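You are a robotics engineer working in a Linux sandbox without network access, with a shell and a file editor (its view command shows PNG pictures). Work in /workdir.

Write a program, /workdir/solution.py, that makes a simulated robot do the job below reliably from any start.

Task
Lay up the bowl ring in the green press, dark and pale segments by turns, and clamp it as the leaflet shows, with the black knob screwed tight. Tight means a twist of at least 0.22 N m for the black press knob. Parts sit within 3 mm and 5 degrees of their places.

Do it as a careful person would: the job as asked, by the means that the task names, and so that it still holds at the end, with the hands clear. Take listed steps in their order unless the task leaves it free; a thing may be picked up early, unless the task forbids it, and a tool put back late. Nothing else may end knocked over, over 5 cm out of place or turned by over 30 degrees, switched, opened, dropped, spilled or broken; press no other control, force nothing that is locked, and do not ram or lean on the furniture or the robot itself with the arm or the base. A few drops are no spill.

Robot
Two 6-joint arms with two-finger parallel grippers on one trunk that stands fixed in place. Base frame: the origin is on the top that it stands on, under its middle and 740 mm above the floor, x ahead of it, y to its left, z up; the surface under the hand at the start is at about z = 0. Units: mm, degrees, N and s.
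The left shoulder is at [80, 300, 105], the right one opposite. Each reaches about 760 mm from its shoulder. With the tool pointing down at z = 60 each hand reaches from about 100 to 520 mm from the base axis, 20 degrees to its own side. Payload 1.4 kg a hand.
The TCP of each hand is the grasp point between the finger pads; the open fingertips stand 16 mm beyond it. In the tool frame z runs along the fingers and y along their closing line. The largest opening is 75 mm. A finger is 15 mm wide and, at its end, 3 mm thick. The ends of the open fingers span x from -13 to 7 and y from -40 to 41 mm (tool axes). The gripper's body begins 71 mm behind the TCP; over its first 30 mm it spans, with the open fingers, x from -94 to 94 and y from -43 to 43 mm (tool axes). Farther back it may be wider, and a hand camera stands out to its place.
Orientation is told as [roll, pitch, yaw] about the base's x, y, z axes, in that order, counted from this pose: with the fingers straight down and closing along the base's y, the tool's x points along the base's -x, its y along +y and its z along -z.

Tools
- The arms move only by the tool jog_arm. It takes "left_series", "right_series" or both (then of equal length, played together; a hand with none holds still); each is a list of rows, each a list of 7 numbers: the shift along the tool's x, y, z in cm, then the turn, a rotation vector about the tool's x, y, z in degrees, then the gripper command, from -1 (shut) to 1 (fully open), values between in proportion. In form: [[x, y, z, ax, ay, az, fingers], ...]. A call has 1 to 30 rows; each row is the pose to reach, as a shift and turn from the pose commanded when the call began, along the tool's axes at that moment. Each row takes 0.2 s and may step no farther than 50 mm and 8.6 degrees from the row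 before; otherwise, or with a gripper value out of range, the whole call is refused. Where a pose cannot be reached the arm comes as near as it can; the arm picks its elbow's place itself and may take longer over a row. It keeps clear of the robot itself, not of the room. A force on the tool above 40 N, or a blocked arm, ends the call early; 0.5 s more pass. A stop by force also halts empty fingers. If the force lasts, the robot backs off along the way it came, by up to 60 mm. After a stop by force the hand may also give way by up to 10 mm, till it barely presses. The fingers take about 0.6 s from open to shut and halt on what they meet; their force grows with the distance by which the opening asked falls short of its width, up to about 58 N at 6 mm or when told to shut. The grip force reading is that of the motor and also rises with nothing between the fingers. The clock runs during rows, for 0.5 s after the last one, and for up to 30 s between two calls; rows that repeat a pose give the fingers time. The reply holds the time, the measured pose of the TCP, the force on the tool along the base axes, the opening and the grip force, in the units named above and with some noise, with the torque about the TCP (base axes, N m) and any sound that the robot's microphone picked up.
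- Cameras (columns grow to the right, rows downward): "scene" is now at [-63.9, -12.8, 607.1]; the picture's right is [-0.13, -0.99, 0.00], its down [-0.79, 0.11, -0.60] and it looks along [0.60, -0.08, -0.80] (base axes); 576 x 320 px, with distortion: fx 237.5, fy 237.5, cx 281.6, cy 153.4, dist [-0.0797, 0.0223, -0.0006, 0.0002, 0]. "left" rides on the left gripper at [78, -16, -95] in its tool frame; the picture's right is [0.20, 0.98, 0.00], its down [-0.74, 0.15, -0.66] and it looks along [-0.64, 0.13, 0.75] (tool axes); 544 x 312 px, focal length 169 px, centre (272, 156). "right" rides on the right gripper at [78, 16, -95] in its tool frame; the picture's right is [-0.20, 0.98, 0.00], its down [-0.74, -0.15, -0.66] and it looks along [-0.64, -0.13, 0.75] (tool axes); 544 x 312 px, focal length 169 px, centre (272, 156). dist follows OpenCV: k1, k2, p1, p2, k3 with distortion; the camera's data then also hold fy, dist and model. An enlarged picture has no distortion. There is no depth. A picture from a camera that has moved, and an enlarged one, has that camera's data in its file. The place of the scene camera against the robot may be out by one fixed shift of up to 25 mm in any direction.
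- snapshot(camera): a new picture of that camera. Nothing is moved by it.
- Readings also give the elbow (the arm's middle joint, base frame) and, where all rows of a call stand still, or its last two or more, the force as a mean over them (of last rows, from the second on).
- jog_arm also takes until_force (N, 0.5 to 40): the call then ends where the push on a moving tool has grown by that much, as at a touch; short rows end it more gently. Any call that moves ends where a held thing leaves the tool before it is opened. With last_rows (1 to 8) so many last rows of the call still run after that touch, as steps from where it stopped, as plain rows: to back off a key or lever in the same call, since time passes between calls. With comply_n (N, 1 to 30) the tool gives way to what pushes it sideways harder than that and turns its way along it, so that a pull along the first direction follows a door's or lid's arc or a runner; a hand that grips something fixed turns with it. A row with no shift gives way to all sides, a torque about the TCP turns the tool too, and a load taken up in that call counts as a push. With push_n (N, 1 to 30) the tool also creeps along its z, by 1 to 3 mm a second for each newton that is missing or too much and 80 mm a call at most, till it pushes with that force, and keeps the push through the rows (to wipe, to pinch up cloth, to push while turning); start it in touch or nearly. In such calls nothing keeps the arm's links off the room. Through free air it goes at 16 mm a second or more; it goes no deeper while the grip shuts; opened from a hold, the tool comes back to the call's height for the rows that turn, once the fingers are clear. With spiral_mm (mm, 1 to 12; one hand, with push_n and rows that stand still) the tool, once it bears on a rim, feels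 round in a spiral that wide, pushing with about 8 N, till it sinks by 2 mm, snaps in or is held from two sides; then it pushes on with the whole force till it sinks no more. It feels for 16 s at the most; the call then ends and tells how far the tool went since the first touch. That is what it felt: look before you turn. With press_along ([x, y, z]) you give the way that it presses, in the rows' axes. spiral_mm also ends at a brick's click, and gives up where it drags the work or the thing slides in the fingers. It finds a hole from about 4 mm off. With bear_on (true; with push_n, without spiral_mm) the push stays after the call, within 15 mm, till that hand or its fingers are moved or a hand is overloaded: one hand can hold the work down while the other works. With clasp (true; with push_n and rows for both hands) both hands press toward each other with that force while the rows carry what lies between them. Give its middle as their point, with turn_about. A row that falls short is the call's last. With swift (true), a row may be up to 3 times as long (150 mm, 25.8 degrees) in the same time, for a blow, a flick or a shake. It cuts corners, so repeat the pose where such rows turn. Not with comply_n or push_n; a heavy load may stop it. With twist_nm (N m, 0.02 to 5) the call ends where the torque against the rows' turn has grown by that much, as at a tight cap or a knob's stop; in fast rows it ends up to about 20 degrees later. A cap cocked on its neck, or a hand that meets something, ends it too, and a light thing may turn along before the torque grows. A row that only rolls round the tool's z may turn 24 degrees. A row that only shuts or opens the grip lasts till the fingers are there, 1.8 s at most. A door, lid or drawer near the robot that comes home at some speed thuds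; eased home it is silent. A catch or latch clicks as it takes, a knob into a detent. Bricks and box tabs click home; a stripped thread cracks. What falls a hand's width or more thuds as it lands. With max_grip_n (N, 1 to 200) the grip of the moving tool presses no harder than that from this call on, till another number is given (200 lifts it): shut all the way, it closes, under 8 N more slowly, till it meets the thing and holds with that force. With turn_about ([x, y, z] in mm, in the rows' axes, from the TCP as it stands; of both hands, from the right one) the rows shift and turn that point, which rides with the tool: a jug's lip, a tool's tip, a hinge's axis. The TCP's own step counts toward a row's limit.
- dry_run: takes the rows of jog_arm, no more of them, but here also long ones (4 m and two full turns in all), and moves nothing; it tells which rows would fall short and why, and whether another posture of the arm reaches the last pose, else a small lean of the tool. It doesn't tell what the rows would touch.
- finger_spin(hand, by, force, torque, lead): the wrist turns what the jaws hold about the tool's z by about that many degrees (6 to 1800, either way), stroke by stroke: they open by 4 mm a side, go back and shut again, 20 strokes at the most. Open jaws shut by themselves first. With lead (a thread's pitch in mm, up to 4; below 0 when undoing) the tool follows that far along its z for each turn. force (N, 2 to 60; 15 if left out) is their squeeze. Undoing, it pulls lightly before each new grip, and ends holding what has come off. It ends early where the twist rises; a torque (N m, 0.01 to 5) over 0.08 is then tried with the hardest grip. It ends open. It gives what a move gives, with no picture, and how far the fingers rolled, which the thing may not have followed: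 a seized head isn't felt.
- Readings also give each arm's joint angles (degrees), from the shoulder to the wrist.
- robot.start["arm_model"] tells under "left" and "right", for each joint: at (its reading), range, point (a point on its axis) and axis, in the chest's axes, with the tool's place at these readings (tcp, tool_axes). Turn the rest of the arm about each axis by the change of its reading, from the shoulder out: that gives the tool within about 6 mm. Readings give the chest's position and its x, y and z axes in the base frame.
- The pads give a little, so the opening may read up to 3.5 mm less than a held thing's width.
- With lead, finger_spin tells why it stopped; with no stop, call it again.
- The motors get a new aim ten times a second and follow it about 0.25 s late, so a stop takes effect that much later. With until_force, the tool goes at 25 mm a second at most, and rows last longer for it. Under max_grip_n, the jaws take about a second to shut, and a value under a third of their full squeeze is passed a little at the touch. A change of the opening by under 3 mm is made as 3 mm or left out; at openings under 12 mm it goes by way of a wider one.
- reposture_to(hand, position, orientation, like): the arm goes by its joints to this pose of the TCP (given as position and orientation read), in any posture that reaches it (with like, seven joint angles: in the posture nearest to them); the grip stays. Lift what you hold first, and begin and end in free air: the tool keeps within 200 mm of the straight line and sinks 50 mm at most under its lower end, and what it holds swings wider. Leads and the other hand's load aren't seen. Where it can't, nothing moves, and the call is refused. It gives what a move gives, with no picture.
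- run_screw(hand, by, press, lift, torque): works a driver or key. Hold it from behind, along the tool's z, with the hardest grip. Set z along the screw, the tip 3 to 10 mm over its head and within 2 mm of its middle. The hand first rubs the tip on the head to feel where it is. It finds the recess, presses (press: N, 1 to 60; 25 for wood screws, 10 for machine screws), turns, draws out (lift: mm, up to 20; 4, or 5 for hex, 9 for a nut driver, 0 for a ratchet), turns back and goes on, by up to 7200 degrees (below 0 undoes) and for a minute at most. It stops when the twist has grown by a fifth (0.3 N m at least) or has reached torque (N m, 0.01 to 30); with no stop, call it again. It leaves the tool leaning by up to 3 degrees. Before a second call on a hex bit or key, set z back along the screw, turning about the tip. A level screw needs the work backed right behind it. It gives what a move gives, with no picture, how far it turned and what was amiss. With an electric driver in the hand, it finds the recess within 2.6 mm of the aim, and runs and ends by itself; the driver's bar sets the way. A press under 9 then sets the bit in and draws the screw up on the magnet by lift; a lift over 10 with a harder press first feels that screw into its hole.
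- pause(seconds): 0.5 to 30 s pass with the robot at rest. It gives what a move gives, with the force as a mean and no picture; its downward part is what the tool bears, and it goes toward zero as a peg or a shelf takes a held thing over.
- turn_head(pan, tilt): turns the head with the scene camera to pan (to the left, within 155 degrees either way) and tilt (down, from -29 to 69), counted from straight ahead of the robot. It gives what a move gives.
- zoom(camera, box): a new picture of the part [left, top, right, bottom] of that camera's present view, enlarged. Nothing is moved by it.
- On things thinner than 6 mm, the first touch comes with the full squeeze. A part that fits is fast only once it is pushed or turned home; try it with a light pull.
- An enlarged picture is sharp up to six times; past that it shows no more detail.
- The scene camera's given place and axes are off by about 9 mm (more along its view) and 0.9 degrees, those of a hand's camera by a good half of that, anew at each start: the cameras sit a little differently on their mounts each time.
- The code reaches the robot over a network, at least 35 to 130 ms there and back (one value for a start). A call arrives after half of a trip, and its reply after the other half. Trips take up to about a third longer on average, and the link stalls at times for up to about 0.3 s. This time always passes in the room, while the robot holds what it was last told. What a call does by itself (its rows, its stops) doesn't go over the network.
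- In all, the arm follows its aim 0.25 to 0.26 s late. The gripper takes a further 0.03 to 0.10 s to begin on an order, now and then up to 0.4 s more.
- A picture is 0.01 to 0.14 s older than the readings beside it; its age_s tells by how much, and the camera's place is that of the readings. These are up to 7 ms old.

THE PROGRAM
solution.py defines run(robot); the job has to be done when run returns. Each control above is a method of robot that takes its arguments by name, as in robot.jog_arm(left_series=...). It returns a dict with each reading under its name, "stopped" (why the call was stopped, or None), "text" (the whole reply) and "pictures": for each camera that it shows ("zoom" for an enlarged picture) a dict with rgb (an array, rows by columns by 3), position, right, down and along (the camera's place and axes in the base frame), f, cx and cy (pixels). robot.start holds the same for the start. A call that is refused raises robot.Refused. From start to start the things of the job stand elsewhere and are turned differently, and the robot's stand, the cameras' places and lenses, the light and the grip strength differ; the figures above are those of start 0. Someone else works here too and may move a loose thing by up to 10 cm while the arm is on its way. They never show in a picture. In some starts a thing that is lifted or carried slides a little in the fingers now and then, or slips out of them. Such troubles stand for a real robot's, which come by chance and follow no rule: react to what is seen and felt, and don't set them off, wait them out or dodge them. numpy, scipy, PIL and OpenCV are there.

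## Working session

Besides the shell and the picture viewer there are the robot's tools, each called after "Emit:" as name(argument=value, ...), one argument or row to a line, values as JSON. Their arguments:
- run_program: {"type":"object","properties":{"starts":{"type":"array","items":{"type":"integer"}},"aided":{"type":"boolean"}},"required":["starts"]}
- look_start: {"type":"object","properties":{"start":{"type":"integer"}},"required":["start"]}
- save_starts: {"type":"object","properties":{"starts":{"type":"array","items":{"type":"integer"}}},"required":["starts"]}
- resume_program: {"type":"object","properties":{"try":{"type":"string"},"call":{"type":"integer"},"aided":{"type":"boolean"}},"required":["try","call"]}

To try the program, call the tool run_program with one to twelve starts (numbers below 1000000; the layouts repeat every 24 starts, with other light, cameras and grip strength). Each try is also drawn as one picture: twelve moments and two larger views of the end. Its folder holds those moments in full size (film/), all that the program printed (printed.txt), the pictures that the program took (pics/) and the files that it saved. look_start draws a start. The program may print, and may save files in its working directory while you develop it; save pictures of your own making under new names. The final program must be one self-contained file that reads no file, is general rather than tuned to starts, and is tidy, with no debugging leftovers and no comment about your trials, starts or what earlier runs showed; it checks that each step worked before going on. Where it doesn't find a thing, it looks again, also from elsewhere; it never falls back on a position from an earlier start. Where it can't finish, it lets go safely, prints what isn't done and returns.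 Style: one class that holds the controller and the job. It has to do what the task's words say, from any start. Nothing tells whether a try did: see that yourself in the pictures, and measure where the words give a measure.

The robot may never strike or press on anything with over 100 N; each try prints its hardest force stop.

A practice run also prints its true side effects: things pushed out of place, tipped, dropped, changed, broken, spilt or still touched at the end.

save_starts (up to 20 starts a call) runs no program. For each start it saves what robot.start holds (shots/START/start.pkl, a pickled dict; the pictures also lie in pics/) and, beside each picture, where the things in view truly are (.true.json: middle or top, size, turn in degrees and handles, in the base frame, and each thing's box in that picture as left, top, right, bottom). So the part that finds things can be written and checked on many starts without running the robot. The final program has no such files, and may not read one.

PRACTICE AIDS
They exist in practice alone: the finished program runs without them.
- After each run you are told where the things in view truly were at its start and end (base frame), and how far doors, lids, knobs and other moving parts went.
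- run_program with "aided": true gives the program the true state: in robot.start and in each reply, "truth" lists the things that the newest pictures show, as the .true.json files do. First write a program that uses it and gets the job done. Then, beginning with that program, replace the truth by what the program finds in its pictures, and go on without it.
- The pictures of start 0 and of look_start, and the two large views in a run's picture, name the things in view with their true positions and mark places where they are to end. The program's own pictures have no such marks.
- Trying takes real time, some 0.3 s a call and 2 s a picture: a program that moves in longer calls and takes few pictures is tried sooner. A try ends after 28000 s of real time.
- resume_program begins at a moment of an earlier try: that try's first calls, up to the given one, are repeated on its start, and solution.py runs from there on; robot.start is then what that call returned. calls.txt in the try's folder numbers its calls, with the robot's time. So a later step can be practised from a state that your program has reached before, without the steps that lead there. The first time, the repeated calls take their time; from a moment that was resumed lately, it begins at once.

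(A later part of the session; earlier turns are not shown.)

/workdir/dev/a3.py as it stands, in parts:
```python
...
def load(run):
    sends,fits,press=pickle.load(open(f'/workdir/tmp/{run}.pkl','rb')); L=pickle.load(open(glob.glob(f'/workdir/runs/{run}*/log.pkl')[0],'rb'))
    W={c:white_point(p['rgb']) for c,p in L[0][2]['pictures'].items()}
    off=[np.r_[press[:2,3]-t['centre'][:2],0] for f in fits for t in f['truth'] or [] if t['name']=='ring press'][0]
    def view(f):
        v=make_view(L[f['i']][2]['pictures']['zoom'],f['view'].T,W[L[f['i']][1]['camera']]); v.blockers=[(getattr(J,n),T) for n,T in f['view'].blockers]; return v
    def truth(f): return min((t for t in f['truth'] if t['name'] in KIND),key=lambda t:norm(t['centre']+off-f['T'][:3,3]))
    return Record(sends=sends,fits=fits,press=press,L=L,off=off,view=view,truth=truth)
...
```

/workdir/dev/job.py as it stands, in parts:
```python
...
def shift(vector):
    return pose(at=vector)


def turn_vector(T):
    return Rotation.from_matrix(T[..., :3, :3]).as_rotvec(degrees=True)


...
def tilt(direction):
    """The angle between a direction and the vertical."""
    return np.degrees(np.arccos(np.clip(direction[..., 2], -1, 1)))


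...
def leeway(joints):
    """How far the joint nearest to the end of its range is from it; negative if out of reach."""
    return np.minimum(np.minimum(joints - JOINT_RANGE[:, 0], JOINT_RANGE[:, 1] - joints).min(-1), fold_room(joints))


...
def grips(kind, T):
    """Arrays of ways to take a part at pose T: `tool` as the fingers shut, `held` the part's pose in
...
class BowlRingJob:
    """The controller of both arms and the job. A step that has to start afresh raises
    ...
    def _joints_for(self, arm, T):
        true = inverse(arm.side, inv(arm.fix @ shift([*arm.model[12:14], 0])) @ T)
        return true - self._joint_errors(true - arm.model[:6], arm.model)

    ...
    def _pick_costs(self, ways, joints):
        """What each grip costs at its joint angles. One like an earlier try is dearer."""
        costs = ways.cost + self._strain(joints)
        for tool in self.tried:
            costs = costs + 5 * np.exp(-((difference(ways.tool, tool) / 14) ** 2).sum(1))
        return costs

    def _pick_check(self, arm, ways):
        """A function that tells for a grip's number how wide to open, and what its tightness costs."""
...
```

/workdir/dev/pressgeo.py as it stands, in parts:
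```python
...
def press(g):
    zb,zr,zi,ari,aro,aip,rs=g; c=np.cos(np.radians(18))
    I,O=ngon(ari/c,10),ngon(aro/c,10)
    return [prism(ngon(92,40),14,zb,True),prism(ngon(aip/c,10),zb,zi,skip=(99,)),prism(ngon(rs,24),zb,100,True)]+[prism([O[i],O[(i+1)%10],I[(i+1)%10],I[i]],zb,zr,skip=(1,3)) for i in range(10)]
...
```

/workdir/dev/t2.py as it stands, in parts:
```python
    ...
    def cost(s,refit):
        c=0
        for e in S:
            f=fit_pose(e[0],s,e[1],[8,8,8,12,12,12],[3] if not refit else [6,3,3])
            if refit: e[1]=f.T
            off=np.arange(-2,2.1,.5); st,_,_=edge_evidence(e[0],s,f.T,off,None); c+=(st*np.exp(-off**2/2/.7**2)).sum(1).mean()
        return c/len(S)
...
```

View /workdir/runs/023_start3/film.png

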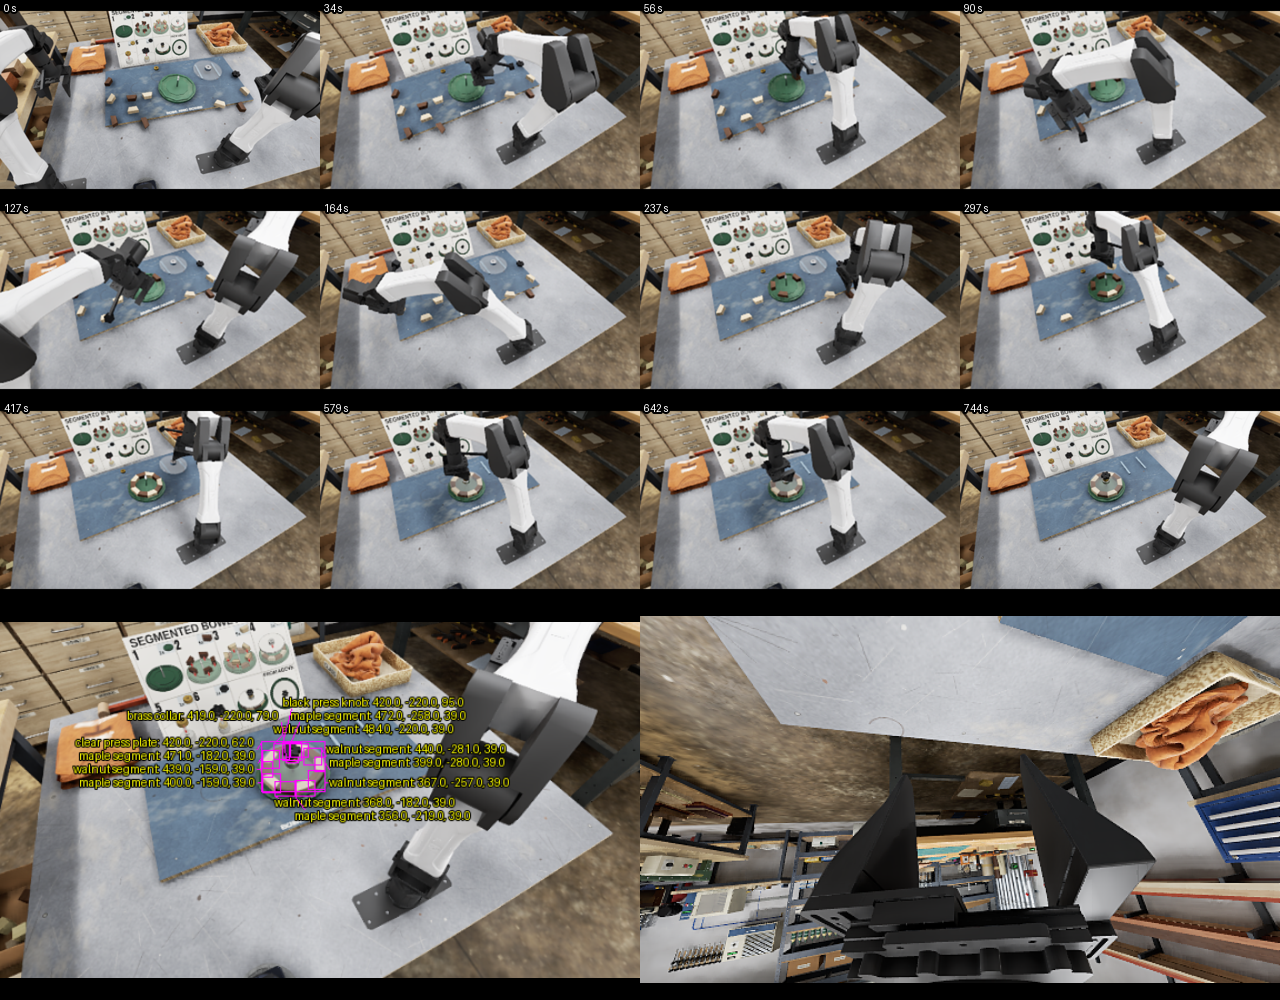

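```bash
cd /workdir && cat dev/t23.py dev/dv.py; cat > dev/t28.py <<'EOF'
# side effects: hand positions of one arm per call, with the truth of the chassis
from dv import *
import glob
log=pickle.load(open(glob.glob(f'/workdir/runs/{sys.argv[1]}/log.pkl')[0],'rb')); side=sys.argv[2]
last=None
for i,(n,k,r) in enumerate(log):
    if side+'_position' not in r: continue
    p=np.array(r[side+'_position'])
    ch=[t['centre'] for t in r.get('truth',[]) if 'chassis' in t['name']] if isinstance(r.get('truth'),list) else r.get('truth')
    if last is None or norm(p-last)>5: print(i,n,r['t'],p,np.array(r[side+'_joint angles']),ch)
    last=p
EOF
cd dev && python t28.py 023_start3 left | cut -c1-220
```

```text
# truth of the part nearest to the tool, call by call
from dv import *
import glob
run,side,t0,t1=sys.argv[1],sys.argv[2],float(sys.argv[3]),float(sys.argv[4])
L=pickle.load(open(f'/workdir/runs/{run}/log.pkl','rb'))
for i,(n,k,r) in enumerate(L):
    if t0<=r.get('t',-1)<=t1 and side+'_position' in r:
        p=np.array(r[side+'_position']); th=[t for t in r['truth'] if t['name'] in KIND]
        t=min(th,key=lambda t:norm(np.array(t['centre'])-p)) if th else {}
        print(i,n[:4],len(k.get(side+'_series',[])),r['t'],p,r[side+'_orientation'],r[side+'_opening'],np.array(r[side+'_ft_force']).round(),'|',t.get('name','')[:6],t.get('centre'),t.get('yaw'),t.get('tilt'),(r['stopped'] or '')[:60])
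"""dev drawing + dataset helpers"""
import sys,pickle,time; sys.path.insert(0,'/workdir/dev')
import numpy as np, cv2
import job as J
from job import *
np.set_printoptions(precision=2,suppress=True,linewidth=200)
def rgb_of(v): return v.rgb.astype(np.uint8)
def draw(v,solid,T,img=None,sc=1,col=(255,0,255)):
    if img is None: img=cv2.resize(rgb_of(v),None,fx=sc,fy=sc,interpolation=cv2.INTER_CUBIC)
    idx,_=visible_edges(v,solid,T)
    for x in (project(v,moved(T,solid.points[idx]))+.5)*sc-.5: cv2.circle(img,(int(round(x[0]*16)),int(round(x[1]*16))),10,col,-1,cv2.LINE_AA,4)
    return img
def crop(v,solid,T,size=200,text=''):
    c=project(v,T[None,:3,3])[0]; r=solid.radius*1.35*v.f/norm(T[:3,3]-v.T[:3,3]); k=size/2/r
    img=cv2.warpAffine(rgb_of(v),np.array([[k,0,size/2-k*c[0]],[0,k,size/2-k*c[1]]]),(size,size),flags=cv2.INTER_CUBIC)
    idx,_=visible_edges(v,solid,T)
    for x in (project(v,moved(T,solid.points[idx]))-c)*k+size/2: cv2.circle(img,(int(round(x[0]*16)),int(round(x[1]*16))),9,(255,0,255),-1,cv2.LINE_AA,4)
    cv2.putText(img,text,(2,11),0,.38,(0,0,0),3); cv2.putText(img,text,(2,11),0,.38,(255,255,0),1); return img
def sheet(ims,cols,fn='/workdir/tmp/m.png'):
    h=max(i.shape[0] for i in ims); w=max(i.shape[1] for i in ims)
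    ims=[cv2.copyMakeBorder(i,0,h-i.shape[0],0,w-i.shape[1],0) for i in ims]; ims=list(ims)+[ims[0]*0]*(-len(ims)%cols)
    cv2.imwrite(fn,np.vstack([np.hstack(ims[i:i+cols]) for i in range(0,len(ims),cols)])[...,::-1])
KIND={'walnut segment':'dark','maple segment':'pale','clear press plate':'plate','brass collar':'collar','black press knob':'knob'}
def data007(starts=(2,8,10,22,9,12,13,16)):
    for s in starts:
        L=pickle.load(open(f'/workdir/runs/007_start{s}/log.pkl','rb')); W={c:white_point(p['rgb']) for c,p in L[0][2]['pictures'].items()}; op={}
        for nm,k,r,t in L:
            for h in('left','right'):
                if h+'_opening' in r: op[h]=r[h+'_opening']
            if nm=='zoom':
                p=r['pictures']['zoom']; v=make_view(p,camera_pose(p),W[k['camera']]); v.cam=k['camera']; v.s=s; v.tag=t; v.truth=r.get('truth'); v.free=np.ones(v.size[::-1],np.uint8)
                if v.cam!='scene':
                    import kin
                    Xc=inv(kin.Tread(L[0][2],v.cam))@camera_pose(L[0][2]['pictures'][v.cam]); v.tool=v.T@inv(Xc)
                    v.blockers=[(FINGER,v.tool@f) for f in finger_poses(op[v.cam])]
                    v.free=1-cv2.dilate(silhouette(v,v.blockers),np.ones((31,31),np.uint8))
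                yield v
def saved_view(d):
    v=make_view(d['pic'],d['T'],d['white'][d['cam']]); v.free=d['free'].copy(); v.blockers=[(FINGER,T) for T in d['fingers']]; return v
0 start 0.0 [398.7 293.6 112.4] [ 0.6 25.   0.  76.9 78.3 89.3  1.1] [[460.0, 550.0, 149.0], [460.0, 550.0, 167.0], [460.0, 550.0, 185.0]]
2 jog_arm 3.5 [199.9 538.3 257.5] [-59.6  -9.3   0.   83.8  76.3  90.2   0.9] [[460.0, 550.0, 185.0], [460.0, 550.0, 167.0]]
95 jog_arm 126.5 [ 301.2 -115.9  136.7] [62.7 31.   0.  64.6 56.1 98.4  1.2] []
97 jog_arm 129.6 [ 368.1 -110.3  119.8] [41.7 33.1  0.  74.  37.5 58.4 22.2] []
99 jog_arm 132.8 [ 303.9 -193.8  133.1] [ 63.1  24.1   0.   88.6  22.1 102.9  88.6] []
101 jog_arm 135.9 [ 405.4 -156.1  169.9] [ 40.3  38.2   0.   64.4  42.5  57.4 111.5] []
103 jog_arm 140.9 [205.5 547.  257.8] [-60.3  -8.8   0.   84.   73.9  88.9   1.1] [[460.0, 550.0, 185.0], [460.0, 550.0, 167.0], [460.0, 550.0, 149.0]]
122 jog_arm 175.7 [511.5 108.8  99.4] [22.9 52.4  0.  33.6 78.8 88.2 -5.6] []
124 jog_arm 177.0 [509.1 112.4  62.3] [22.6 49.   0.  48.5 68.3 88.3 -5.5] []
125 jog_arm 178.2 [518.2 109.3  73.6] [22.6 49.3  0.  45.5 68.5 88.6 -5.6] []
126 jog_arm 179.4 [513.  112.6  67.9] [22.5 49.5  0.  46.2 69.3 88.5 -5.6] []
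127 jog_arm 180.8 [517.2 110.9  41.1] [22.4 49.7  0.  52.  63.  88.4 -5.6] []
129 jog_arm 183.6 [517.4 110.8  70.7] [22.4 49.8  0.  45.2 69.  88.4 -5.6] []
130 jog_arm 186.8 [ 313.4 -109.3   95.6] [58.  46.1  0.  46.1 71.8 89.1 -1.3] []
133 jog_arm 188.1 [ 312.6 -108.7   50.6] [58.1 44.7  0.  58.8 60.8 89.1 -1.3] []
134 jog_arm 189.0 [ 312.9 -108.2   43. ] [58.  44.3  0.  61.3 58.5 89.1 -1.3] []
138 jog_arm 193.1 [ 311.4 -107.6   68. ] [58.1 44.2  0.  55.8 64.2 89.  -1.3] []
139 jog_arm 197.9 [202.2 550.  257.3] [-60.   -8.9   0.   84.2  73.5  90.5  -0.6] [[445.0, 497.0, 185.0], [460.0, 550.0, 167.0], [460.0, 550.0, 149.0]]
```

```bash
cd /workdir/dev && python t23.py 023_start2 left 462 520 | cut -c1-230
```

```text
336 jog_ 0 468.6 [203.3 542.3 255.8] [-0.8, -30.5, 60.7] 75.1 [1. 1. 1.] | maple  [400.0, 191.0, 39.0] 18.0 0 
337 jog_ 25 474.2 [619.2  62.3  63.1] [-29.3, -23.2, 30.5] 75.1 [-6.  2. -2.] | brass  [633.0, 55.0, 13.0] 91.0 90 
339 jog_ 2 476.8 [616.6  65.4  33.8] [-28.9, -25.5, 33.3] 36.0 [ 5. -2. -2.] | brass  [633.0, 55.0, 13.0] 91.0 90 
340 jog_ 3 478.0 [620.7  65.5  36.4] [-29.7, -26.3, 34.0] 36.0 [1. 1. 0.] | brass  [633.0, 55.0, 13.0] 91.0 90 
341 jog_ 4 479.2 [625.8  64.6  30.3] [-29.8, -26.4, 34.1] 36.0 [ 0. -1.  1.] | brass  [633.0, 55.0, 13.0] 91.0 90 stopped in row 4 (left hand): the force on the tool passed i
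342 repo 0 481.7 [626.   64.6  30.4] [-29.8, -26.4, 34.1] 36.0 [-2.  1. -0.] | brass  [633.0, 55.0, 13.0] 91.0 90 
343 jog_ 5 483.3 [618.7  63.5  75.5] [-31.1, -26.2, 34.3] 75.1 [ 0. -1. -1.] | brass  [633.0, 55.0, 13.0] 91.0 90 
345 jog_ 3 486.4 [620.6  71.9  31. ] [-27.3, -23.4, 30.7] 36.0 [-6.  2. -1.] | brass  [633.0, 55.0, 13.0] 91.0 90 
346 jog_ 3 487.6 [621.6  70.2  32.5] [-28.0, -23.6, 30.7] 36.0 [ 0. -0.  0.] | brass  [633.0, 55.0, 13.0] 91.0 90 
347 jog_ 3 488.8 [621.3  69.7  33.2] [-28.3, -23.5, 30.6] 36.0 [ 3. -2. -0.] | brass  [633.0, 55.0, 13.0] 91.0 90 
348 jog_ 3 490.0 [622.2  69.4  33.8] [-28.5, -23.7, 30.6] 36.0 [ 4. -1.  0.] | brass  [633.0, 55.0, 13.0] 91.0 90 
349 jog_ 3 491.2 [633.5  63.4  22.7] [-28.4, -24.1, 30.5] 36.0 [-8.  4.  1.] | brass  [633.0, 55.0, 13.0] 91.0 90 
350 jog_ 3 492.5 [637.4  62.4  19.1] [-29.1, -24.5, 31.0] 36.0 [-2.  1. -2.] | brass  [633.0, 55.0, 13.0] 91.0 90 
351 jog_ 3 493.7 [635.8  62.9  20.9] [-29.1, -24.2, 30.9] 36.0 [-1.  0. -1.] | brass  [633.0, 55.0, 13.0] 91.0 90 
352 jog_ 4 495.1 [637.1  62.3  22.5] [-29.5, -24.4, 31.1] 22.8 [0. 0. 1.] | brass  [634.0, 54.0, 13.0] 97.0 91 
353 jog_ 4 496.6 [637.   61.8  39.7] [-29.4, -23.7, 31.0] 0.0 [-2.  1. -0.] | brass  [666.0, -66.0, 13.0] -85.0 90 stopped in row 4 (left hand): the held thing left the tool; 
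354 repo 0 497.4 [637.   61.9  39.8] [-29.4, -23.7, 31.1] 0.0 [-0.  0. -0.] | brass  [667.0, -84.0, 13.0] 95.0 90 
355 jog_ 3 498.6 [637.   61.9  39.8] [-29.4, -23.7, 31.1] 0.0 [-0. -0. -0.] | brass  [667.0, -84.0, 13.0] 95.0 90 
356 jog_ 1 499.4 [637.   61.9  39.8] [-29.4, -23.7, 31.1] 0.0 [-1.  0. -1.] | brass  [667.0, -84.0, 13.0] 95.0 90 
357 jog_ 3 500.8 [636.9  61.9  39.8] [-29.4, -23.7, 31.1] 20.1 [ 0. -0.  0.] | brass  [667.0, -84.0, 13.0] 95.0 90 
358 jog_ 3 502.0 [633.1  62.8  70.5] [-30.7, -24.7, 31.6] 20.1 [ 7. -2.  1.] | brass  [667.0, -84.0, 13.0] 95.0 90 
359 jog_ 20 506.6 [202.6 547.6 258.3] [0.2, -31.0, 60.9] 75.1 [1. 3. 3.] | maple  [400.0, 191.0, 39.0] 18.0 0 
```

```bash
cd /workdir/dev && ls ../runs/023_start2/ | grep state | tail -32 | head -6; cat rep.py t14.py
```

```text
state_collar_403.pkl
state_collar_407.pkl
state_collar_411.pkl
state_collar_415.pkl
state_collar_419.pkl
state_collar_423.pkl
"""replay a run with its own code; collects aims and joints -> /workdir/tmp/aims_<run>.pkl"""
import sys; sys.path.insert(0,'/workdir/dev')
from harness import *
import io,contextlib
def replay(run,hook=None,quiet=True):
    m=load_code(run); R=Replay(run); j=m.BowlRingJob(R); D=[]
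    send=j._send
    def _send(arm,aims):
        q0,a0=arm.joints.copy(),arm.aim.copy()
        try: send(arm,aims)
        finally: D.append(dict(i=R.i,t=R.t,side=arm.side,q0=q0,a0=a0,aims=np.array(aims),q=arm.joints.copy(),load=arm.load and arm.load.kind,caller=[f.name for f in traceback.extract_stack()[-6:-1]],F=R.log[R.i][2][arm.side+'_ft_force']))
    j._send=_send
    if hook: hook(m,j,R)
    try:
        with contextlib.redirect_stdout(io.StringIO() if quiet else sys.stdout): j.do()
    except (Done,ValueError) as e: print("done",e)
    return m,j,R,D
if __name__=='__main__':
    for run in sys.argv[1:]:
        m,j,R,D=replay(run); pickle.dump(D,open(f'/workdir/tmp/aims_{run}.pkl','wb')); print(run,len(D),R.i,len(R.log),[a.model.round(1) for a in j.arms if a.sightings])
from dv import *
np.set_printoptions(precision=1,suppress=True,linewidth=220,floatmode='fixed')
D=pickle.load(open(f'/workdir/tmp/aims_{sys.argv[1]}.pkl','rb')); t0,t1=map(float,sys.argv[2:4])
for d in D:
    if t0<=d['t']<=t1:
        A=d['aims']; c=[x for x in d['caller'] if x not in('_steer','_send')][-2:]
        fl='flick '+str(A[-2]-A[-1]) if c[-1]=='_settle' else 'aim   '+str(A[-1]-d['q0'])
        print(d['i'],'%.0f'%d['t'],'/'.join(c).ljust(18),len(A),fl,'moved',d['q']-d['q0'],'q',d['q'])
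```

```bash
cd /workdir/dev && cat > t29.py <<'EOF'
from dv import *
import glob
fs=sorted(glob.glob('/workdir/runs/023_start2/state_collar_*.pkl'),key=lambda f:int(f.split('_')[-1][:-4]))
print(fs[:3])
j=J.BowlRingJob.__new__(J.BowlRingJob); j.__dict__.update(pickle.load(open(fs[1],'rb')))
print(j.board[:3,3],turn_vector(j.board),j.press[:3,3])
part=[p for p in j.loose if p.kind=='collar'][0]; print(part.T)
j.tried=[]
for arm in j.arms:
    print(arm.side,arm.model)
    w=grips('collar',part.T); q=j._joints_for(arm,w.tool); c=j._pick_costs(w,q); ch=j._pick_check(arm,w)
    rows=[]
    for i in np.flatnonzero(leeway(q)>-14):
        o,cc=ch(i)
        if o: rows.append((w.cost[i]+cc,i,o,cc))
    for tot,i,o,cc in sorted(rows)[:400]:
        if leeway(q[i])>-6:
            T=w.tool[i]; print(i,'cost',round(w.cost[i],1),'tight',round(cc,1),'open',o,'tilt',round(tilt(-T[:3,2])),'y',T[:3,1],'tip',(T@shift(16*Z))[:3,3]-part.T[:3,3],'centre in tool',(inv(T)@part.T)[:3,3],'q',q[i].round())
EOF
python t29.py | head -70 | cut -c1-230; python - <<'EOF'
import pickle
s=pickle.load(open('/workdir/shots/2/start.pkl','rb'))
for k in s['arm_model']['left']['joints'] if 'joints' in s['arm_model']['left'] else s['arm_model']['left']: print(k)
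EOF
```

```text
['/workdir/runs/023_start2/state_collar_324.pkl', '/workdir/runs/023_start2/state_collar_341.pkl', '/workdir/runs/023_start2/state_collar_353.pkl']
[439.91 108.96   0.  ] [ 0.    0.   -0.11] [410.49 109.27   0.  ]
[[ -0.    -0.02   1.   624.37]
 [  0.     1.     0.02  32.42]
 [ -1.     0.    -0.    14.22]
 [  0.     0.     0.     1.  ]]
left [  0.39  -0.    -0.31  -3.24   1.54   1.26  -0.55  -2.86  -5.19  -0.14   0.45   0.22 -26.04 -18.21   0.16  -0.25]
11243 cost 7.8 tight 2.5 open 20 tilt 29 y [-0.94 -0.14 -0.32] tip [-1.35 -0.55  4.23] centre in tool [-2. -0. 20.] q [ -16.   66.   34.   57.  101. -115.]
7327 cost 9.1 tight 1.8 open 36 tilt 38 y [-0.22  0.86 -0.47] tip [5.95 1.97 0.86] centre in tool [ 6. -0. 14.] q [-19.  68.  29.  49.  94. -43.]
7202 cost 8.8 tight 2.3 open 36 tilt 38 y [-0.22  0.86 -0.47] tip [4.33 1.12 0.05] centre in tool [ 4. -0. 14.] q [-19.  67.  31.  48.  94. -43.]
7326 cost 9.3 tight 2.1 open 36 tilt 40 y [-0.23  0.85 -0.48] tip [5.81 2.23 1.12] centre in tool [ 6. -0. 14.] q [-19.  61.  43.  39.  92. -45.]
8950 cost 9.5 tight 2.4 open 36 tilt 39 y [-0.25  0.94 -0.25] tip [2.94 1.41 2.32] centre in tool [ 4.  0. 16.] q [-24.  67.  29.  50.  76. -41.]
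7325 cost 9.5 tight 2.5 open 36 tilt 43 y [-0.25  0.84 -0.48] tip [5.66 2.47 1.37] centre in tool [ 6.  0. 14.] q [-20.  57.  52.  32.  89. -46.]
10150 cost 4.4 tight 8.9 open 44 tilt 41 y [-0.14  0.98 -0.13] tip [4.27 0.75 1.08] centre in tool [ 4. -0. 14.] q [-26.  68.  29.  49.  72. -32.]
11244 cost 7.9 tight 6.5 open 20 tilt 31 y [-0.94 -0.16 -0.31] tip [-1.36 -0.29  4.25] centre in tool [-2.  0. 20.] q [ -15.   64.   41.   52.  105. -116.]
7201 cost 9.0 tight 6.7 open 36 tilt 40 y [-0.23  0.85 -0.48] tip [4.27 1.31 0.24] centre in tool [ 4. -0. 14.] q [-19.  61.  44.  38.  92. -45.]
7077 cost 8.5 tight 7.4 open 36 tilt 38 y [-0.22  0.86 -0.47] tip [ 5.97  0.25 -2.31] centre in tool [ 4. -0. 11.] q [-19.  68.  29.  48.  94. -43.]
8402 cost 3.5 tight 14.6 open 36 tilt 38 y [-0.12  0.92 -0.37] tip [ 0.9  -1.02 -2.85] centre in tool [-1.  0. 13.] q [-21.  65.  34.  46.  90. -36.]
8652 cost 4.1 tight 14.1 open 44 tilt 38 y [-0.12  0.92 -0.37] tip [4.39 0.75 0.42] centre in tool [ 4. -0. 14.] q [-20.  68.  29.  49.  90. -36.]
7452 cost 9.4 tight 9.1 open 36 tilt 38 y [-0.22  0.86 -0.47] tip [3.24 1.7  1.62] centre in tool [ 4. -0. 16.] q [-19.  66.  32.  47.  94. -43.]
11245 cost 8.1 tight 10.8 open 20 tilt 34 y [-0.94 -0.18 -0.3 ] tip [-1.36 -0.03  4.26] centre in tool [-2.  0. 20.] q [ -14.   62.   45.   48.  108. -117.]
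9900 cost 3.8 tight 16.1 open 44 tilt 41 y [-0.14  0.98 -0.13] tip [ 1.24 -0.21 -2.9 ] centre in tool [-1.  0. 13.] q [-26.  66.  34.  46.  72. -32.]
10400 cost 5.0 tight 15.8 open 44 tilt 41 y [-0.14  0.98 -0.13] tip [2.96 0.76 2.59] centre in tool [ 4.  0. 16.] q [-26.  67.  30.  48.  72. -32.]
11118 cost 7.5 tight 13.3 open 20 tilt 29 y [-0.94 -0.14 -0.32] tip [ 0.04 -1.87  0.72] centre in tool [-2.  0. 16.] q [ -16.   67.   33.   58.  101. -115.]
11119 cost 7.6 tight 13.3 open 20 tilt 31 y [-0.94 -0.16 -0.31] tip [ 0.04 -1.82  0.83] centre in tool [-2.  0. 16.] q [ -15.   64.   40.   52.  105. -116.]
7076 cost 8.7 tight 12.6 open 36 tilt 40 y [-0.23  0.85 -0.48] tip [ 6.04  0.52 -2.05] centre in tool [ 4. -0. 11.] q [-19.  62.  43.  39.  92. -45.]
11246 cost 8.3 tight 13.1 open 20 tilt 37 y [-0.94 -0.2  -0.29] tip [-1.37  0.23  4.25] centre in tool [-2.  0. 20.] q [ -14.   61.   49.   44.  111. -118.]
11247 cost 8.6 tight 13.3 open 20 tilt 40 y [-0.94 -0.22 -0.28] tip [-1.38  0.49  4.23] centre in tool [-2.  0. 20.] q [ -13.   60.   53.   40.  115. -119.]
7200 cost 9.2 tight 13.1 open 36 tilt 43 y [-0.25  0.84 -0.48] tip [4.2  1.49 0.42] centre in tool [ 4.  0. 14.] q [-20.  57.  53.  31.  89. -46.]
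10001 cost 2.5 tight 19.9 open 44 tilt 41 y [-0.02  0.97 -0.26] tip [ 6.25 -0.22 -1.37] centre in tool [ 4.  0. 11.] q [-22.  63.  38.  41.  85. -28.]
8878 cost 3.5 tight 19.2 open 44 tilt 42 y [-0.02  0.87 -0.5 ] tip [3.38 1.13 1.81] centre in tool [ 4.  0. 16.] q [-17.  64.  39.  40. 103. -33.]
10993 cost 7.2 tight 16.5 open 20 tilt 29 y [-0.94 -0.14 -0.32] tip [ 1.09 -2.85 -1.92] centre in tool [-2. -0. 13.] q [ -16.   67.   33.   58.  101. -115.]
7451 cost 9.6 tight 14.9 open 36 tilt 40 y [-0.23  0.85 -0.48] tip [3.09 1.84 1.76] centre in tool [ 4. -0. 16.] q [-19.  60.  45.  38.  92. -45.]
7403 cost 5.2 tight 19.8 open 44 tilt 44 y [-0.11  0.8  -0.59] tip [3.37 1.56 1.48] centre in tool [ 4.  0. 16.] q [-16.  62.  44.  36. 106. -40.]
8277 cost 3.2 tight 22.9 open 36 tilt 38 y [-0.12  0.92 -0.37] tip [ 2.61 -1.74 -5.21] centre in tool [-1. -0. 10.] q [-21.  66.  33.  46.  90. -36.]
11120 cost 7.8 tight 19.3 open 20 tilt 34 y [-0.94 -0.18 -0.3 ] tip [ 0.04 -1.77  0.94] centre in tool [-2.  0. 16.] q [ -15.   63.   45.   48.  108. -117.]
10826 cost 8.9 tight 19.2 open 20 tilt 43 y [0.93 0.23 0.27] tip [-1.46  3.87  1.7 ] centre in tool [-2.  0. 20.] q [-19.  65.  34.  49. 114.  54.]
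7075 cost 8.9 tight 19.5 open 36 tilt 43 y [-0.25  0.84 -0.48] tip [ 6.1   0.78 -1.79] centre in tool [ 4.  0. 11.] q [-20.  58.  52.  31.  89. -46.]
10994 cost 7.3 tight 22.3 open 20 tilt 31 y [-0.94 -0.16 -0.31] tip [ 1.09 -2.96 -1.74] centre in tool [-2.  0. 13.] q [ -16.   65.   39.   52.  105. -116.]
10701 cost 8.6 tight 21.3 open 20 tilt 43 y [0.93 0.23 0.27] tip [-0.04  1.56 -1.25] centre in tool [-2.  0. 16.] q [-19.  66.  33.  50. 114.  53.]
7450 cost 9.8 tight 20.4 open 36 tilt 43 y [-0.25  0.84 -0.48] tip [2.93 1.96 1.89] centre in tool [ 4.  0. 16.] q [-20.  56.  53.  31.  89. -46.]
8325 cost 8.0 tight 22.8 open 36 tilt 39 y [-0.25  0.94 -0.25] tip [ 3.04 -0.58 -5.23] centre in tool [-1.  0. 10.] q [-24.  67.  30.  49.  76. -41.]
8450 cost 8.3 tight 22.7 open 36 tilt 39 y [-0.25  0.94 -0.25] tip [ 1.15 -0.47 -2.91] centre in tool [-1.  0. 13.] q [-24.  66.  32.  48.  76. -41.]
right [ -0.76   0.12   0.54  -1.51  -0.97   0.32  -2.18   6.65   1.78   0.59   0.02  -0.4  -15.57 -18.96   0.08   0.03]
5051 cost 5.3 tight 9.7 open 36 tilt 48 y [0.09 0.79 0.6 ] tip [ 5.96 -1.66  1.31] centre in tool [ 6. -0. 14.] q [27. 66. 38. 29. 84. 47.]
5176 cost 5.6 tight 12.6 open 36 tilt 48 y [0.09 0.79 0.6 ] tip [ 3.17 -1.69  1.76] centre in tool [ 4. -0. 16.] q [27. 65. 40. 28. 84. 47.]
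4926 cost 5.0 tight 19.5 open 36 tilt 48 y [0.09 0.79 0.6 ] tip [ 4.38 -0.82  0.43] centre in tool [ 4. -0. 14.] q [27. 66. 39. 29. 84. 47.]
at
range
point
axis
slides
tcp
tool_axes
```

```bash
cd /workdir/dev && python - <<'EOF'
import pickle
s=pickle.load(open('/workdir/shots/2/start.pkl','rb'))
print(s['arm_model']['left']['range'])
EOF
grep -B3 "fingers missed\|cannot go to" ../runs/023_start*/out.txt | cut -c9-170; python t23.py 023_start1 right 60 72 | cut -c1-170;  python t23.py 023_start1 right 136 150 | cut -c1-170; python t23.py 023_start3 right 146 162 | cut -c1-170;  python t23.py 023_start11 right 326 345 | cut -c1-170
```

```text
[[-148.0, 173.0], [-88.0, 118.0], [0.0, 0.0], [2.0, 175.0], [-88.0, 88.0], [2.0, 178.0], [-118.0, 118.0]]
023_start1/out.txt-dark right [326.  12.  27.] direct 0.1 0 62.2
023_start1/out.txt-  take dark 22 [ 0.1 -0.1  0.5 -0.6 -0.5  0.2]
023_start1/out.txt-  opening 0.0
023_start1/out.txt:Starting this step afresh: the fingers missed the dark segment.

023_start1/out.txt-dark right [410.  65.  29.] direct 2.0 21 137.8
023_start1/out.txt-  take dark 22 [ 3.   4.3  5.7  0.5 -0.5  0.3]
023_start1/out.txt-  opening 39.6
023_start1/out.txt:Starting this step afresh: the fingers missed the dark segment.

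023_start11/out.txt-pale right [ 228. -291.   12.] transfer 17.4 25 329.3
023_start11/out.txt-  take pale 22.0 [  1.6  -0.8 -10.1  -0.2  -0.4  -0. ]
023_start11/out.txt-  opening 39.8
023_start11/out.txt:Starting this step afresh: the fingers missed the pale segment.

023_start3/out.txt-dark right [509. 107.  29.] direct 10.2 32 148.5
023_start3/out.txt-  take dark 22 [ -0.6  -4.3 -11.4  -0.2   1.8   1.4]
023_start3/out.txt-  opening 40.0
023_start3/out.txt:Starting this step afresh: the fingers missed the dark segment.

023_start7/out.txt-  take dark 22 [ 0.1 -0.6  1.   0.2  0.9  0.3]
023_start7/out.txt-  load dark 0.99 50 [-2.7  0.1 -0.9  1.3  0.5 -0. ]
023_start7/out.txt-  press True [-0.6  0.9 -0.4  0.   0.5  0.2]
023_start7/out.txt:Starting this step afresh: the dark segment cannot go to its place in this grip.

023_start9/out.txt-  take pale 22 [ 1.1  0.7  1.3 -0.6  0.1 -0.1]
023_start9/out.txt-  load pale 0.87 70 [ -4.8   0.3   3.6   1.8 -15.8   0.8]
023_start9/out.txt-  press True [ 1.   0.3 -0.8  0.  -0.2 -0.2]
023_start9/out.txt:Starting this step afresh: the pale segment cannot go to its place in this grip.
47 jog_ 10 62.2 [323.2  30.2  99.6] [3.5, 0.9, 9.6] 74.9 [-5. -6. -2.] | walnut [332.0, 27.0, 25.0] -171.0 0 
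49 jog_ 2 63.3 [323.1  27.2  67. ] [1.9, 1.6, 8.8] 39.9 [4. 4. 1.] | maple  [346.0, 80.0, 25.0] 82.0 0 
50 jog_ 4 64.7 [323.4  27.8  40.8] [2.1, 1.6, 8.8] 39.9 [6. 6. 0.] | maple  [346.0, 80.0, 25.0] 82.0 0 
51 jog_ 3 66.0 [322.4  30.   39.9] [2.8, 1.6, 8.8] 39.9 [3. 2. 1.] | maple  [346.0, 80.0, 25.0] 82.0 0 
52 jog_ 3 67.2 [323.9  29.   41.2] [2.6, 1.2, 8.8] 39.9 [-1. -0.  0.] | maple  [346.0, 80.0, 25.0] 82.0 0 
53 jog_ 3 68.3 [324.1  29.1  41.5] [2.9, 1.4, 8.7] 39.9 [1. 1. 0.] | maple  [346.0, 80.0, 25.0] 82.0 0 
54 jog_ 3 69.5 [323.5  29.7  43.6] [3.3, 1.4, 8.7] 39.9 [ 1. -0.  1.] | maple  [346.0, 80.0, 25.0] 82.0 0 
55 jog_ 4 70.9 [323.5  29.8  43.6] [3.4, 1.4, 8.7] 0.0 [1. 2. 1.] | maple  [346.0, 80.0, 25.0] 82.0 0 
56 jog_ 1 71.6 [323.3  29.8  43.5] [3.4, 1.4, 8.7] 0.0 [-1. -0.  0.] | maple  [346.0, 80.0, 25.0] 82.0 0 
103 jog_ 16 137.8 [409.1  66.2  97.2] [1.3, -23.5, 89.7] 74.6 [-4. -3. -1.] | walnut [412.0, 80.0, 25.0] 90.0 0 
105 jog_ 2 138.9 [410.1  63.3  66.5] [2.7, -23.0, 89.5] 39.6 [6. 5. 1.] | walnut [412.0, 80.0, 25.0] 90.0 0 
106 jog_ 4 140.5 [412.2  69.3  42. ] [1.7, -23.3, 90.0] 39.6 [ 1. -2.  1.] | walnut [412.0, 80.0, 25.0] 90.0 0 
107 jog_ 3 141.6 [410.2  69.6  40.8] [2.4, -23.6, 89.7] 39.6 [3. 3. 1.] | walnut [412.0, 80.0, 25.0] 90.0 0 
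108 jog_ 3 143.0 [405.3  68.4  37.1] [2.4, -22.7, 89.7] 39.6 [2. 1. 2.] | walnut [412.0, 80.0, 25.0] 90.0 0 
109 jog_ 2 144.0 [405.5  70.4  38.7] [2.1, -22.9, 90.0] 39.6 [-0. -0. -2.] | walnut [412.0, 80.0, 25.0] 90.0 0 
110 jog_ 3 145.1 [406.4  68.4  38.2] [2.4, -22.8, 89.6] 39.6 [4. 1. 1.] | walnut [412.0, 80.0, 25.0] 90.0 0 
111 jog_ 3 146.3 [407.1  68.1  38.1] [2.6, -22.8, 89.4] 39.6 [1. 2. 1.] | walnut [412.0, 80.0, 25.0] 90.0 0 
112 jog_ 3 147.7 [408.7  68.3  39.8] [2.3, -23.0, 89.5] 39.6 [4. 3. 2.] | walnut [412.0, 80.0, 25.0] 90.0 0 
113 jog_ 1 148.4 [408.   67.   37.8] [2.6, -22.8, 89.3] 39.6 [-1. -1. -1.] | walnut [412.0, 80.0, 25.0] 90.0 0 
114 jog_ 3 149.7 [407.8  67.2  37.7] [2.6, -22.8, 89.3] 39.6 [-2. -2. -2.] | walnut [412.0, 80.0, 25.0] 90.0 0 
104 jog_ 30 147.6 [506.8 105.9  75.3] [-17.6, 23.8, 153.7] 75.0 [-4. -5. -2.] | walnut [523.0, 109.0, 25.0] -28.0 0 
105 jog_ 2 148.5 [507.5 106.9  75.9] [-17.7, 24.0, 154.0] 75.0 [-4. -5. -1.] | walnut [523.0, 109.0, 25.0] -28.0 0 
107 jog_ 2 149.8 [510.4 100.3  57.5] [-17.7, 24.0, 153.4] 40.0 [5. 7. 0.] | walnut [523.0, 109.0, 25.0] -28.0 0 
108 jog_ 3 151.0 [510.4 103.5  61.2] [-18.7, 24.1, 153.1] 40.0 [-2. -2.  0.] | walnut [523.0, 109.0, 25.0] -28.0 0 
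109 jog_ 4 152.4 [517.9 106.5  43.5] [-19.1, 24.1, 152.9] 40.0 [-4. -3.  2.] | walnut [523.0, 109.0, 25.0] -28.0 0 
110 jog_ 3 153.5 [519.4 106.1  46.1] [-19.4, 25.0, 152.3] 40.0 [1. 2. 2.] | walnut [523.0, 109.0, 25.0] -28.0 0 
111 jog_ 3 154.7 [519.1 106.6  46. ] [-19.3, 25.0, 152.3] 40.0 [-0. -2.  2.] | walnut [523.0, 109.0, 25.0] -28.0 0 
112 jog_ 3 155.9 [519.1 106.1  46.5] [-19.4, 25.3, 151.9] 40.0 [ 1. -0.  2.] | walnut [523.0, 109.0, 25.0] -28.0 0 
113 jog_ 3 157.1 [520.1 107.5  47. ] [-19.4, 25.5, 151.8] 40.0 [2. 2. 3.] | walnut [523.0, 109.0, 25.0] -28.0 0 
114 jog_ 3 158.2 [520.1 107.5  47. ] [-19.4, 25.6, 151.8] 40.0 [-0. -1.  2.] | walnut [523.0, 109.0, 25.0] -28.0 0 
115 jog_ 3 159.4 [521.3 108.2  52.2] [-20.0, 25.7, 151.3] 40.0 [-6. -8. -1.] | walnut [523.0, 109.0, 25.0] -28.0 0 
116 jog_ 1 160.1 [522.3 108.9  56.6] [-20.4, 25.8, 151.1] 40.0 [-1. -2. -0.] | walnut [523.0, 109.0, 25.0] -28.0 0 
117 jog_ 3 161.3 [522.7 108.6  56.9] [-20.4, 25.8, 151.0] 40.0 [-4. -5. -3.] | walnut [523.0, 109.0, 25.0] -28.0 0 
234 jog_ 23 329.3 [ 214.6 -284.6   79.1] [-0.2, 19.6, 18.1] 74.9 [ 3.  1. -1.] | maple  [206.0, -290.0, 11.0] -159.0 90 
236 jog_ 2 331.0 [ 212.9 -283.4   53.3] [-1.5, 22.8, 17.7] 39.8 [0. 0. 1.] | maple  [206.0, -290.0, 11.0] -159.0 90 
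237 jog_ 4 332.4 [ 204.9 -286.5   38. ] [-1.4, 23.0, 17.6] 39.8 [ 0.  0. 10.] | maple  [206.0, -290.0, 11.0] -159.0 90 
238 jog_ 2 333.4 [ 205.  -286.5   37.8] [-1.4, 22.9, 17.6] 39.8 [ 2.  0. 12.] | maple  [206.0, -290.0, 11.0] -159.0 90 
239 jog_ 2 334.5 [ 205.  -286.6   37.8] [-1.4, 22.9, 17.6] 39.8 [ 1.  1. 12.] | maple  [206.0, -290.0, 11.0] -159.0 90 
240 jog_ 2 335.5 [ 205.  -286.2   37.7] [-1.4, 22.9, 17.8] 39.8 [ 2. -0. 12.] | maple  [206.0, -290.0, 11.0] -159.0 90 
241 jog_ 2 336.6 [ 205.  -286.6   37.7] [-1.4, 22.9, 17.7] 39.8 [ 1.  1. 13.] | maple  [206.0, -290.0, 11.0] -159.0 90 
242 jog_ 2 337.6 [ 205.1 -286.    37.8] [-1.3, 22.9, 17.9] 39.8 [ 2.  0. 12.] | maple  [206.0, -290.0, 11.0] -159.0 90 
243 jog_ 2 338.6 [ 205.  -287.    37.9] [-1.3, 22.9, 17.6] 39.8 [ 2.  2. 12.] | maple  [206.0, -290.0, 11.0] -159.0 90 
244 jog_ 1 339.4 [ 204.7 -286.1   38.7] [-1.2, 22.9, 17.7] 39.8 [ 1. -0.  4.] | maple  [206.0, -290.0, 11.0] -159.0 90 
245 jog_ 3 340.7 [ 204.7 -286.1   38.8] [-1.2, 22.9, 17.7] 39.8 [1. 0. 2.] | maple  [206.0, -290.0, 11.0] -159.0 90 
246 jog_ 3 341.9 [ 210.  -284.9   66. ] [-1.1, 22.9, 17.8] 39.8 [-0.  0. -1.] | maple  [206.0, -290.0, 11.0] -159.0 90 
247 jog_ 12 345.0 [ 201.5 -290.   123.2] [5.6, 13.9, -31.9] 74.9 [ 0.  1. -2.] | maple  [206.0, -290.0, 11.0] -159.0 90 
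```

```bash
cd /workdir/dev && python t23.py 023_start11 right 344 362 | cut -c1-170; grep -A12 "329.3" ../runs/023_start11/out.txt; cat t16.py; python rep.py 023_start1 && python t14.py 023_start1 137 150
```

```text
247 jog_ 12 345.0 [ 201.5 -290.   123.2] [5.6, 13.9, -31.9] 74.9 [ 0.  1. -2.] | maple  [206.0, -290.0, 11.0] -159.0 90 
249 jog_ 11 350.5 [ 219.4 -292.6   81.6] [10.2, 18.7, 18.4] 74.9 [-4. -0. -2.] | maple  [206.0, -290.0, 11.0] -159.0 90 
251 jog_ 2 352.2 [ 213.7 -293.2   52.8] [10.5, 19.6, 18.3] 39.8 [1. 0. 2.] | maple  [206.0, -290.0, 11.0] -159.0 90 
252 jog_ 4 353.6 [ 206.6 -292.3   28.5] [10.4, 19.5, 18.6] 39.8 [-0. -1.  3.] | maple  [206.0, -290.0, 11.0] -159.0 90 
253 jog_ 3 354.9 [ 207.8 -291.5   28. ] [10.7, 19.1, 18.6] 39.8 [ 0. -1. -1.] | maple  [206.0, -290.0, 11.0] -159.0 90 
254 jog_ 4 356.3 [ 205.4 -288.5   29.7] [11.9, 19.3, 19.2] 21.3 [1. 1. 4.] | maple  [203.0, -287.0, 12.0] -162.0 86 
255 jog_ 4 357.8 [ 206.  -287.9   58. ] [11.9, 19.0, 19.4] 21.3 [-0. -1. -2.] | maple  [204.0, -287.0, 39.0] -162.0 85 
256 jog_ 16 361.6 [ 264.8 -452.3   84.6] [-60.2, -3.7, -10.0] 21.3 [-0.  0.  3.] | maple  [269.0, -466.0, 80.0] -170.0 157 
pale right [ 228. -291.   12.] transfer 17.4 25 329.3
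  take pale 22.0 [  1.6  -0.8 -10.1  -0.2  -0.4  -0. ]
  opening 39.8
Starting this step afresh: the fingers missed the pale segment.
pale right [ 228. -290.   12.] transfer 20.2 23 350.5
  take pale 22.0 [-0.4  0.1 -1.4 -0.3  0.3  0.1]
  load pale 0.97 54 [ 3.2 -0.1 -0.2  2.   4.4  0.8]
  down [ 3.1  2.8 -0.7  1.7 -2.4 -0.1] 61
pale right [ 296. -467.   29.] direct 3.4 17 377.6
  take pale 22 [ 0.6 -0.1 -0.1  0.2 -0.1 -0.2]
  load pale 0.86 70 [-0.1  0.3  1.4 -3.1 -0.7 -0.4]
  press True [ 1.1 -1.9 -1.1  0.5 -0.6  0. ]
    inside [-0.8  1.3  8. ] [1.6 0.1 0.1]
# keep all hand views used by _search with their outcome
from rep import *
from dv import crop,sheet,cv2
import copy
for run in sys.argv[1:]:
    V=[]
    def hook(m,j,R):
        s0=j._search
        def search(view,middle,size,kinds,close):
            old=list(j.loose); free=view.free.copy(); bl=list(view.blockers); s0(view,middle,size,kinds,close)
            if close:
                new=[(p.kind,p.T,p.merit) for p in j.loose if not any(p is o for o in old)]
                V.append(dict(i=R.i,t=R.t,T=view.T,cam=R.log[R.i][1]['camera'],pic=R.log[R.i][2]['pictures']['zoom'],white=j.white,free=free,fingers=[b[1] for b in bl],middle=middle,size=size,kinds=list(kinds),new=new,old=[(p.kind,p.T,p.merit,p.seen) for p in old],placed=[(p.kind,p.T) for p in j.placed],press=j.press,board=j.board,truth=R.truth))
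        j._search=search
    m,j,R,D=replay(run,hook); pickle.dump(V,open(f'/workdir/tmp/views_{run}.pkl','wb'))
023_start1 401 510 511 [array([ -0.4,  -0.1,  -0.1,  -2.4,  -0.8,   2. ,  -0.9,  -6.3,  -1.6,  -0.3,   0.4,   0.5, -14.2, -19.4,   0.2,  -0. ]), array([  0.4,  -0.3,  -0. ,   0.8,   2.9,   0.7,   2.6,   0.1,  -1.5,   0.2,   0.1,   0. ,  -0.7, -11.8,   0.3,   0.2])]
103 138 _travel/_follow    16 aim   [ 40.6  36.6 -59.8  14.2 -14.6 -29.5] moved [ 40.8  35.3 -58.7  13.1 -14.0 -28.6] q [ 44.0  51.8  35.8  76.4  72.4 -43.5]
105 139 _travel/_follow    2 aim   [-0.8 -2.9  8.9 -7.3 -1.3 -1.4] moved [-0.5 -0.5  7.9 -5.9 -0.7 -0.7] q [ 43.4  50.7  44.8  70.0  71.7 -44.2]
106 140 _glide/_follow     4 aim   [ 0.9  1.8  5.1 -6.6  1.1  1.0] moved [ 0.5 -0.1  5.8 -6.6  0.5  0.2] q [ 43.9  50.7  50.6  63.3  72.2 -44.0]
107 142 _take/_settle      3 flick [ 0.0 -3.9  0.0 -2.1 -3.3  1.6] moved [-0.0 -0.2  0.6 -0.3 -0.6  0.2] q [ 43.9  50.5  51.2  63.0  71.6 -43.8]
108 143 _take/_settle      3 flick [ 1.5 -3.2 -3.3  1.7  2.4  1.5] moved [ 0.5 -0.5  1.6 -0.5  0.7  0.3] q [ 44.4  50.0  52.9  62.6  72.3 -43.5]
109 144 _settle/_follow    2 aim   [ 0.0 -0.2 -2.8  0.0  0.0  0.0] moved [ 0.2 -0.1 -0.2 -0.1  0.1 -0.0] q [ 44.6  49.9  52.6  62.4  72.4 -43.5]
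110 145 _take/_settle      3 flick [-1.8  3.1 -5.1  2.3 -1.8  0.0] moved [-0.3  0.1 -0.0  0.2 -0.1  0.0] q [ 44.3  50.0  52.6  62.6  72.3 -43.5]
111 146 _take/_settle      3 flick [-1.4  3.0 -5.7  1.9 -1.5  0.0] moved [-0.1  0.3 -0.5  0.3 -0.2  0.0] q [ 44.2  50.3  52.1  63.0  72.1 -43.5]
112 148 _take/_settle      3 flick [ 0.0 -2.4 -3.8  0.0  1.0 -1.0] moved [-0.1 -0.0 -0.3  0.0  0.0 -0.0] q [ 44.1  50.3  51.8  63.0  72.1 -43.5]
113 148 _take/_let_go      1 aim   [0.0 0.0 0.0 0.0 0.0 0.0] moved [-0.1 -0.0  0.5 -0.1 -0.0  0.0] q [ 44.0  50.2  52.3  62.9  72.1 -43.5]
114 150 _let_go/_set_grip  3 aim   [0.0 0.0 0.0 0.0 0.0 0.0] moved [ 0.0  0.0  0.0 -0.0 -0.0  0.0] q [ 44.0  50.2  52.3  62.9  72.1 -43.5]
```

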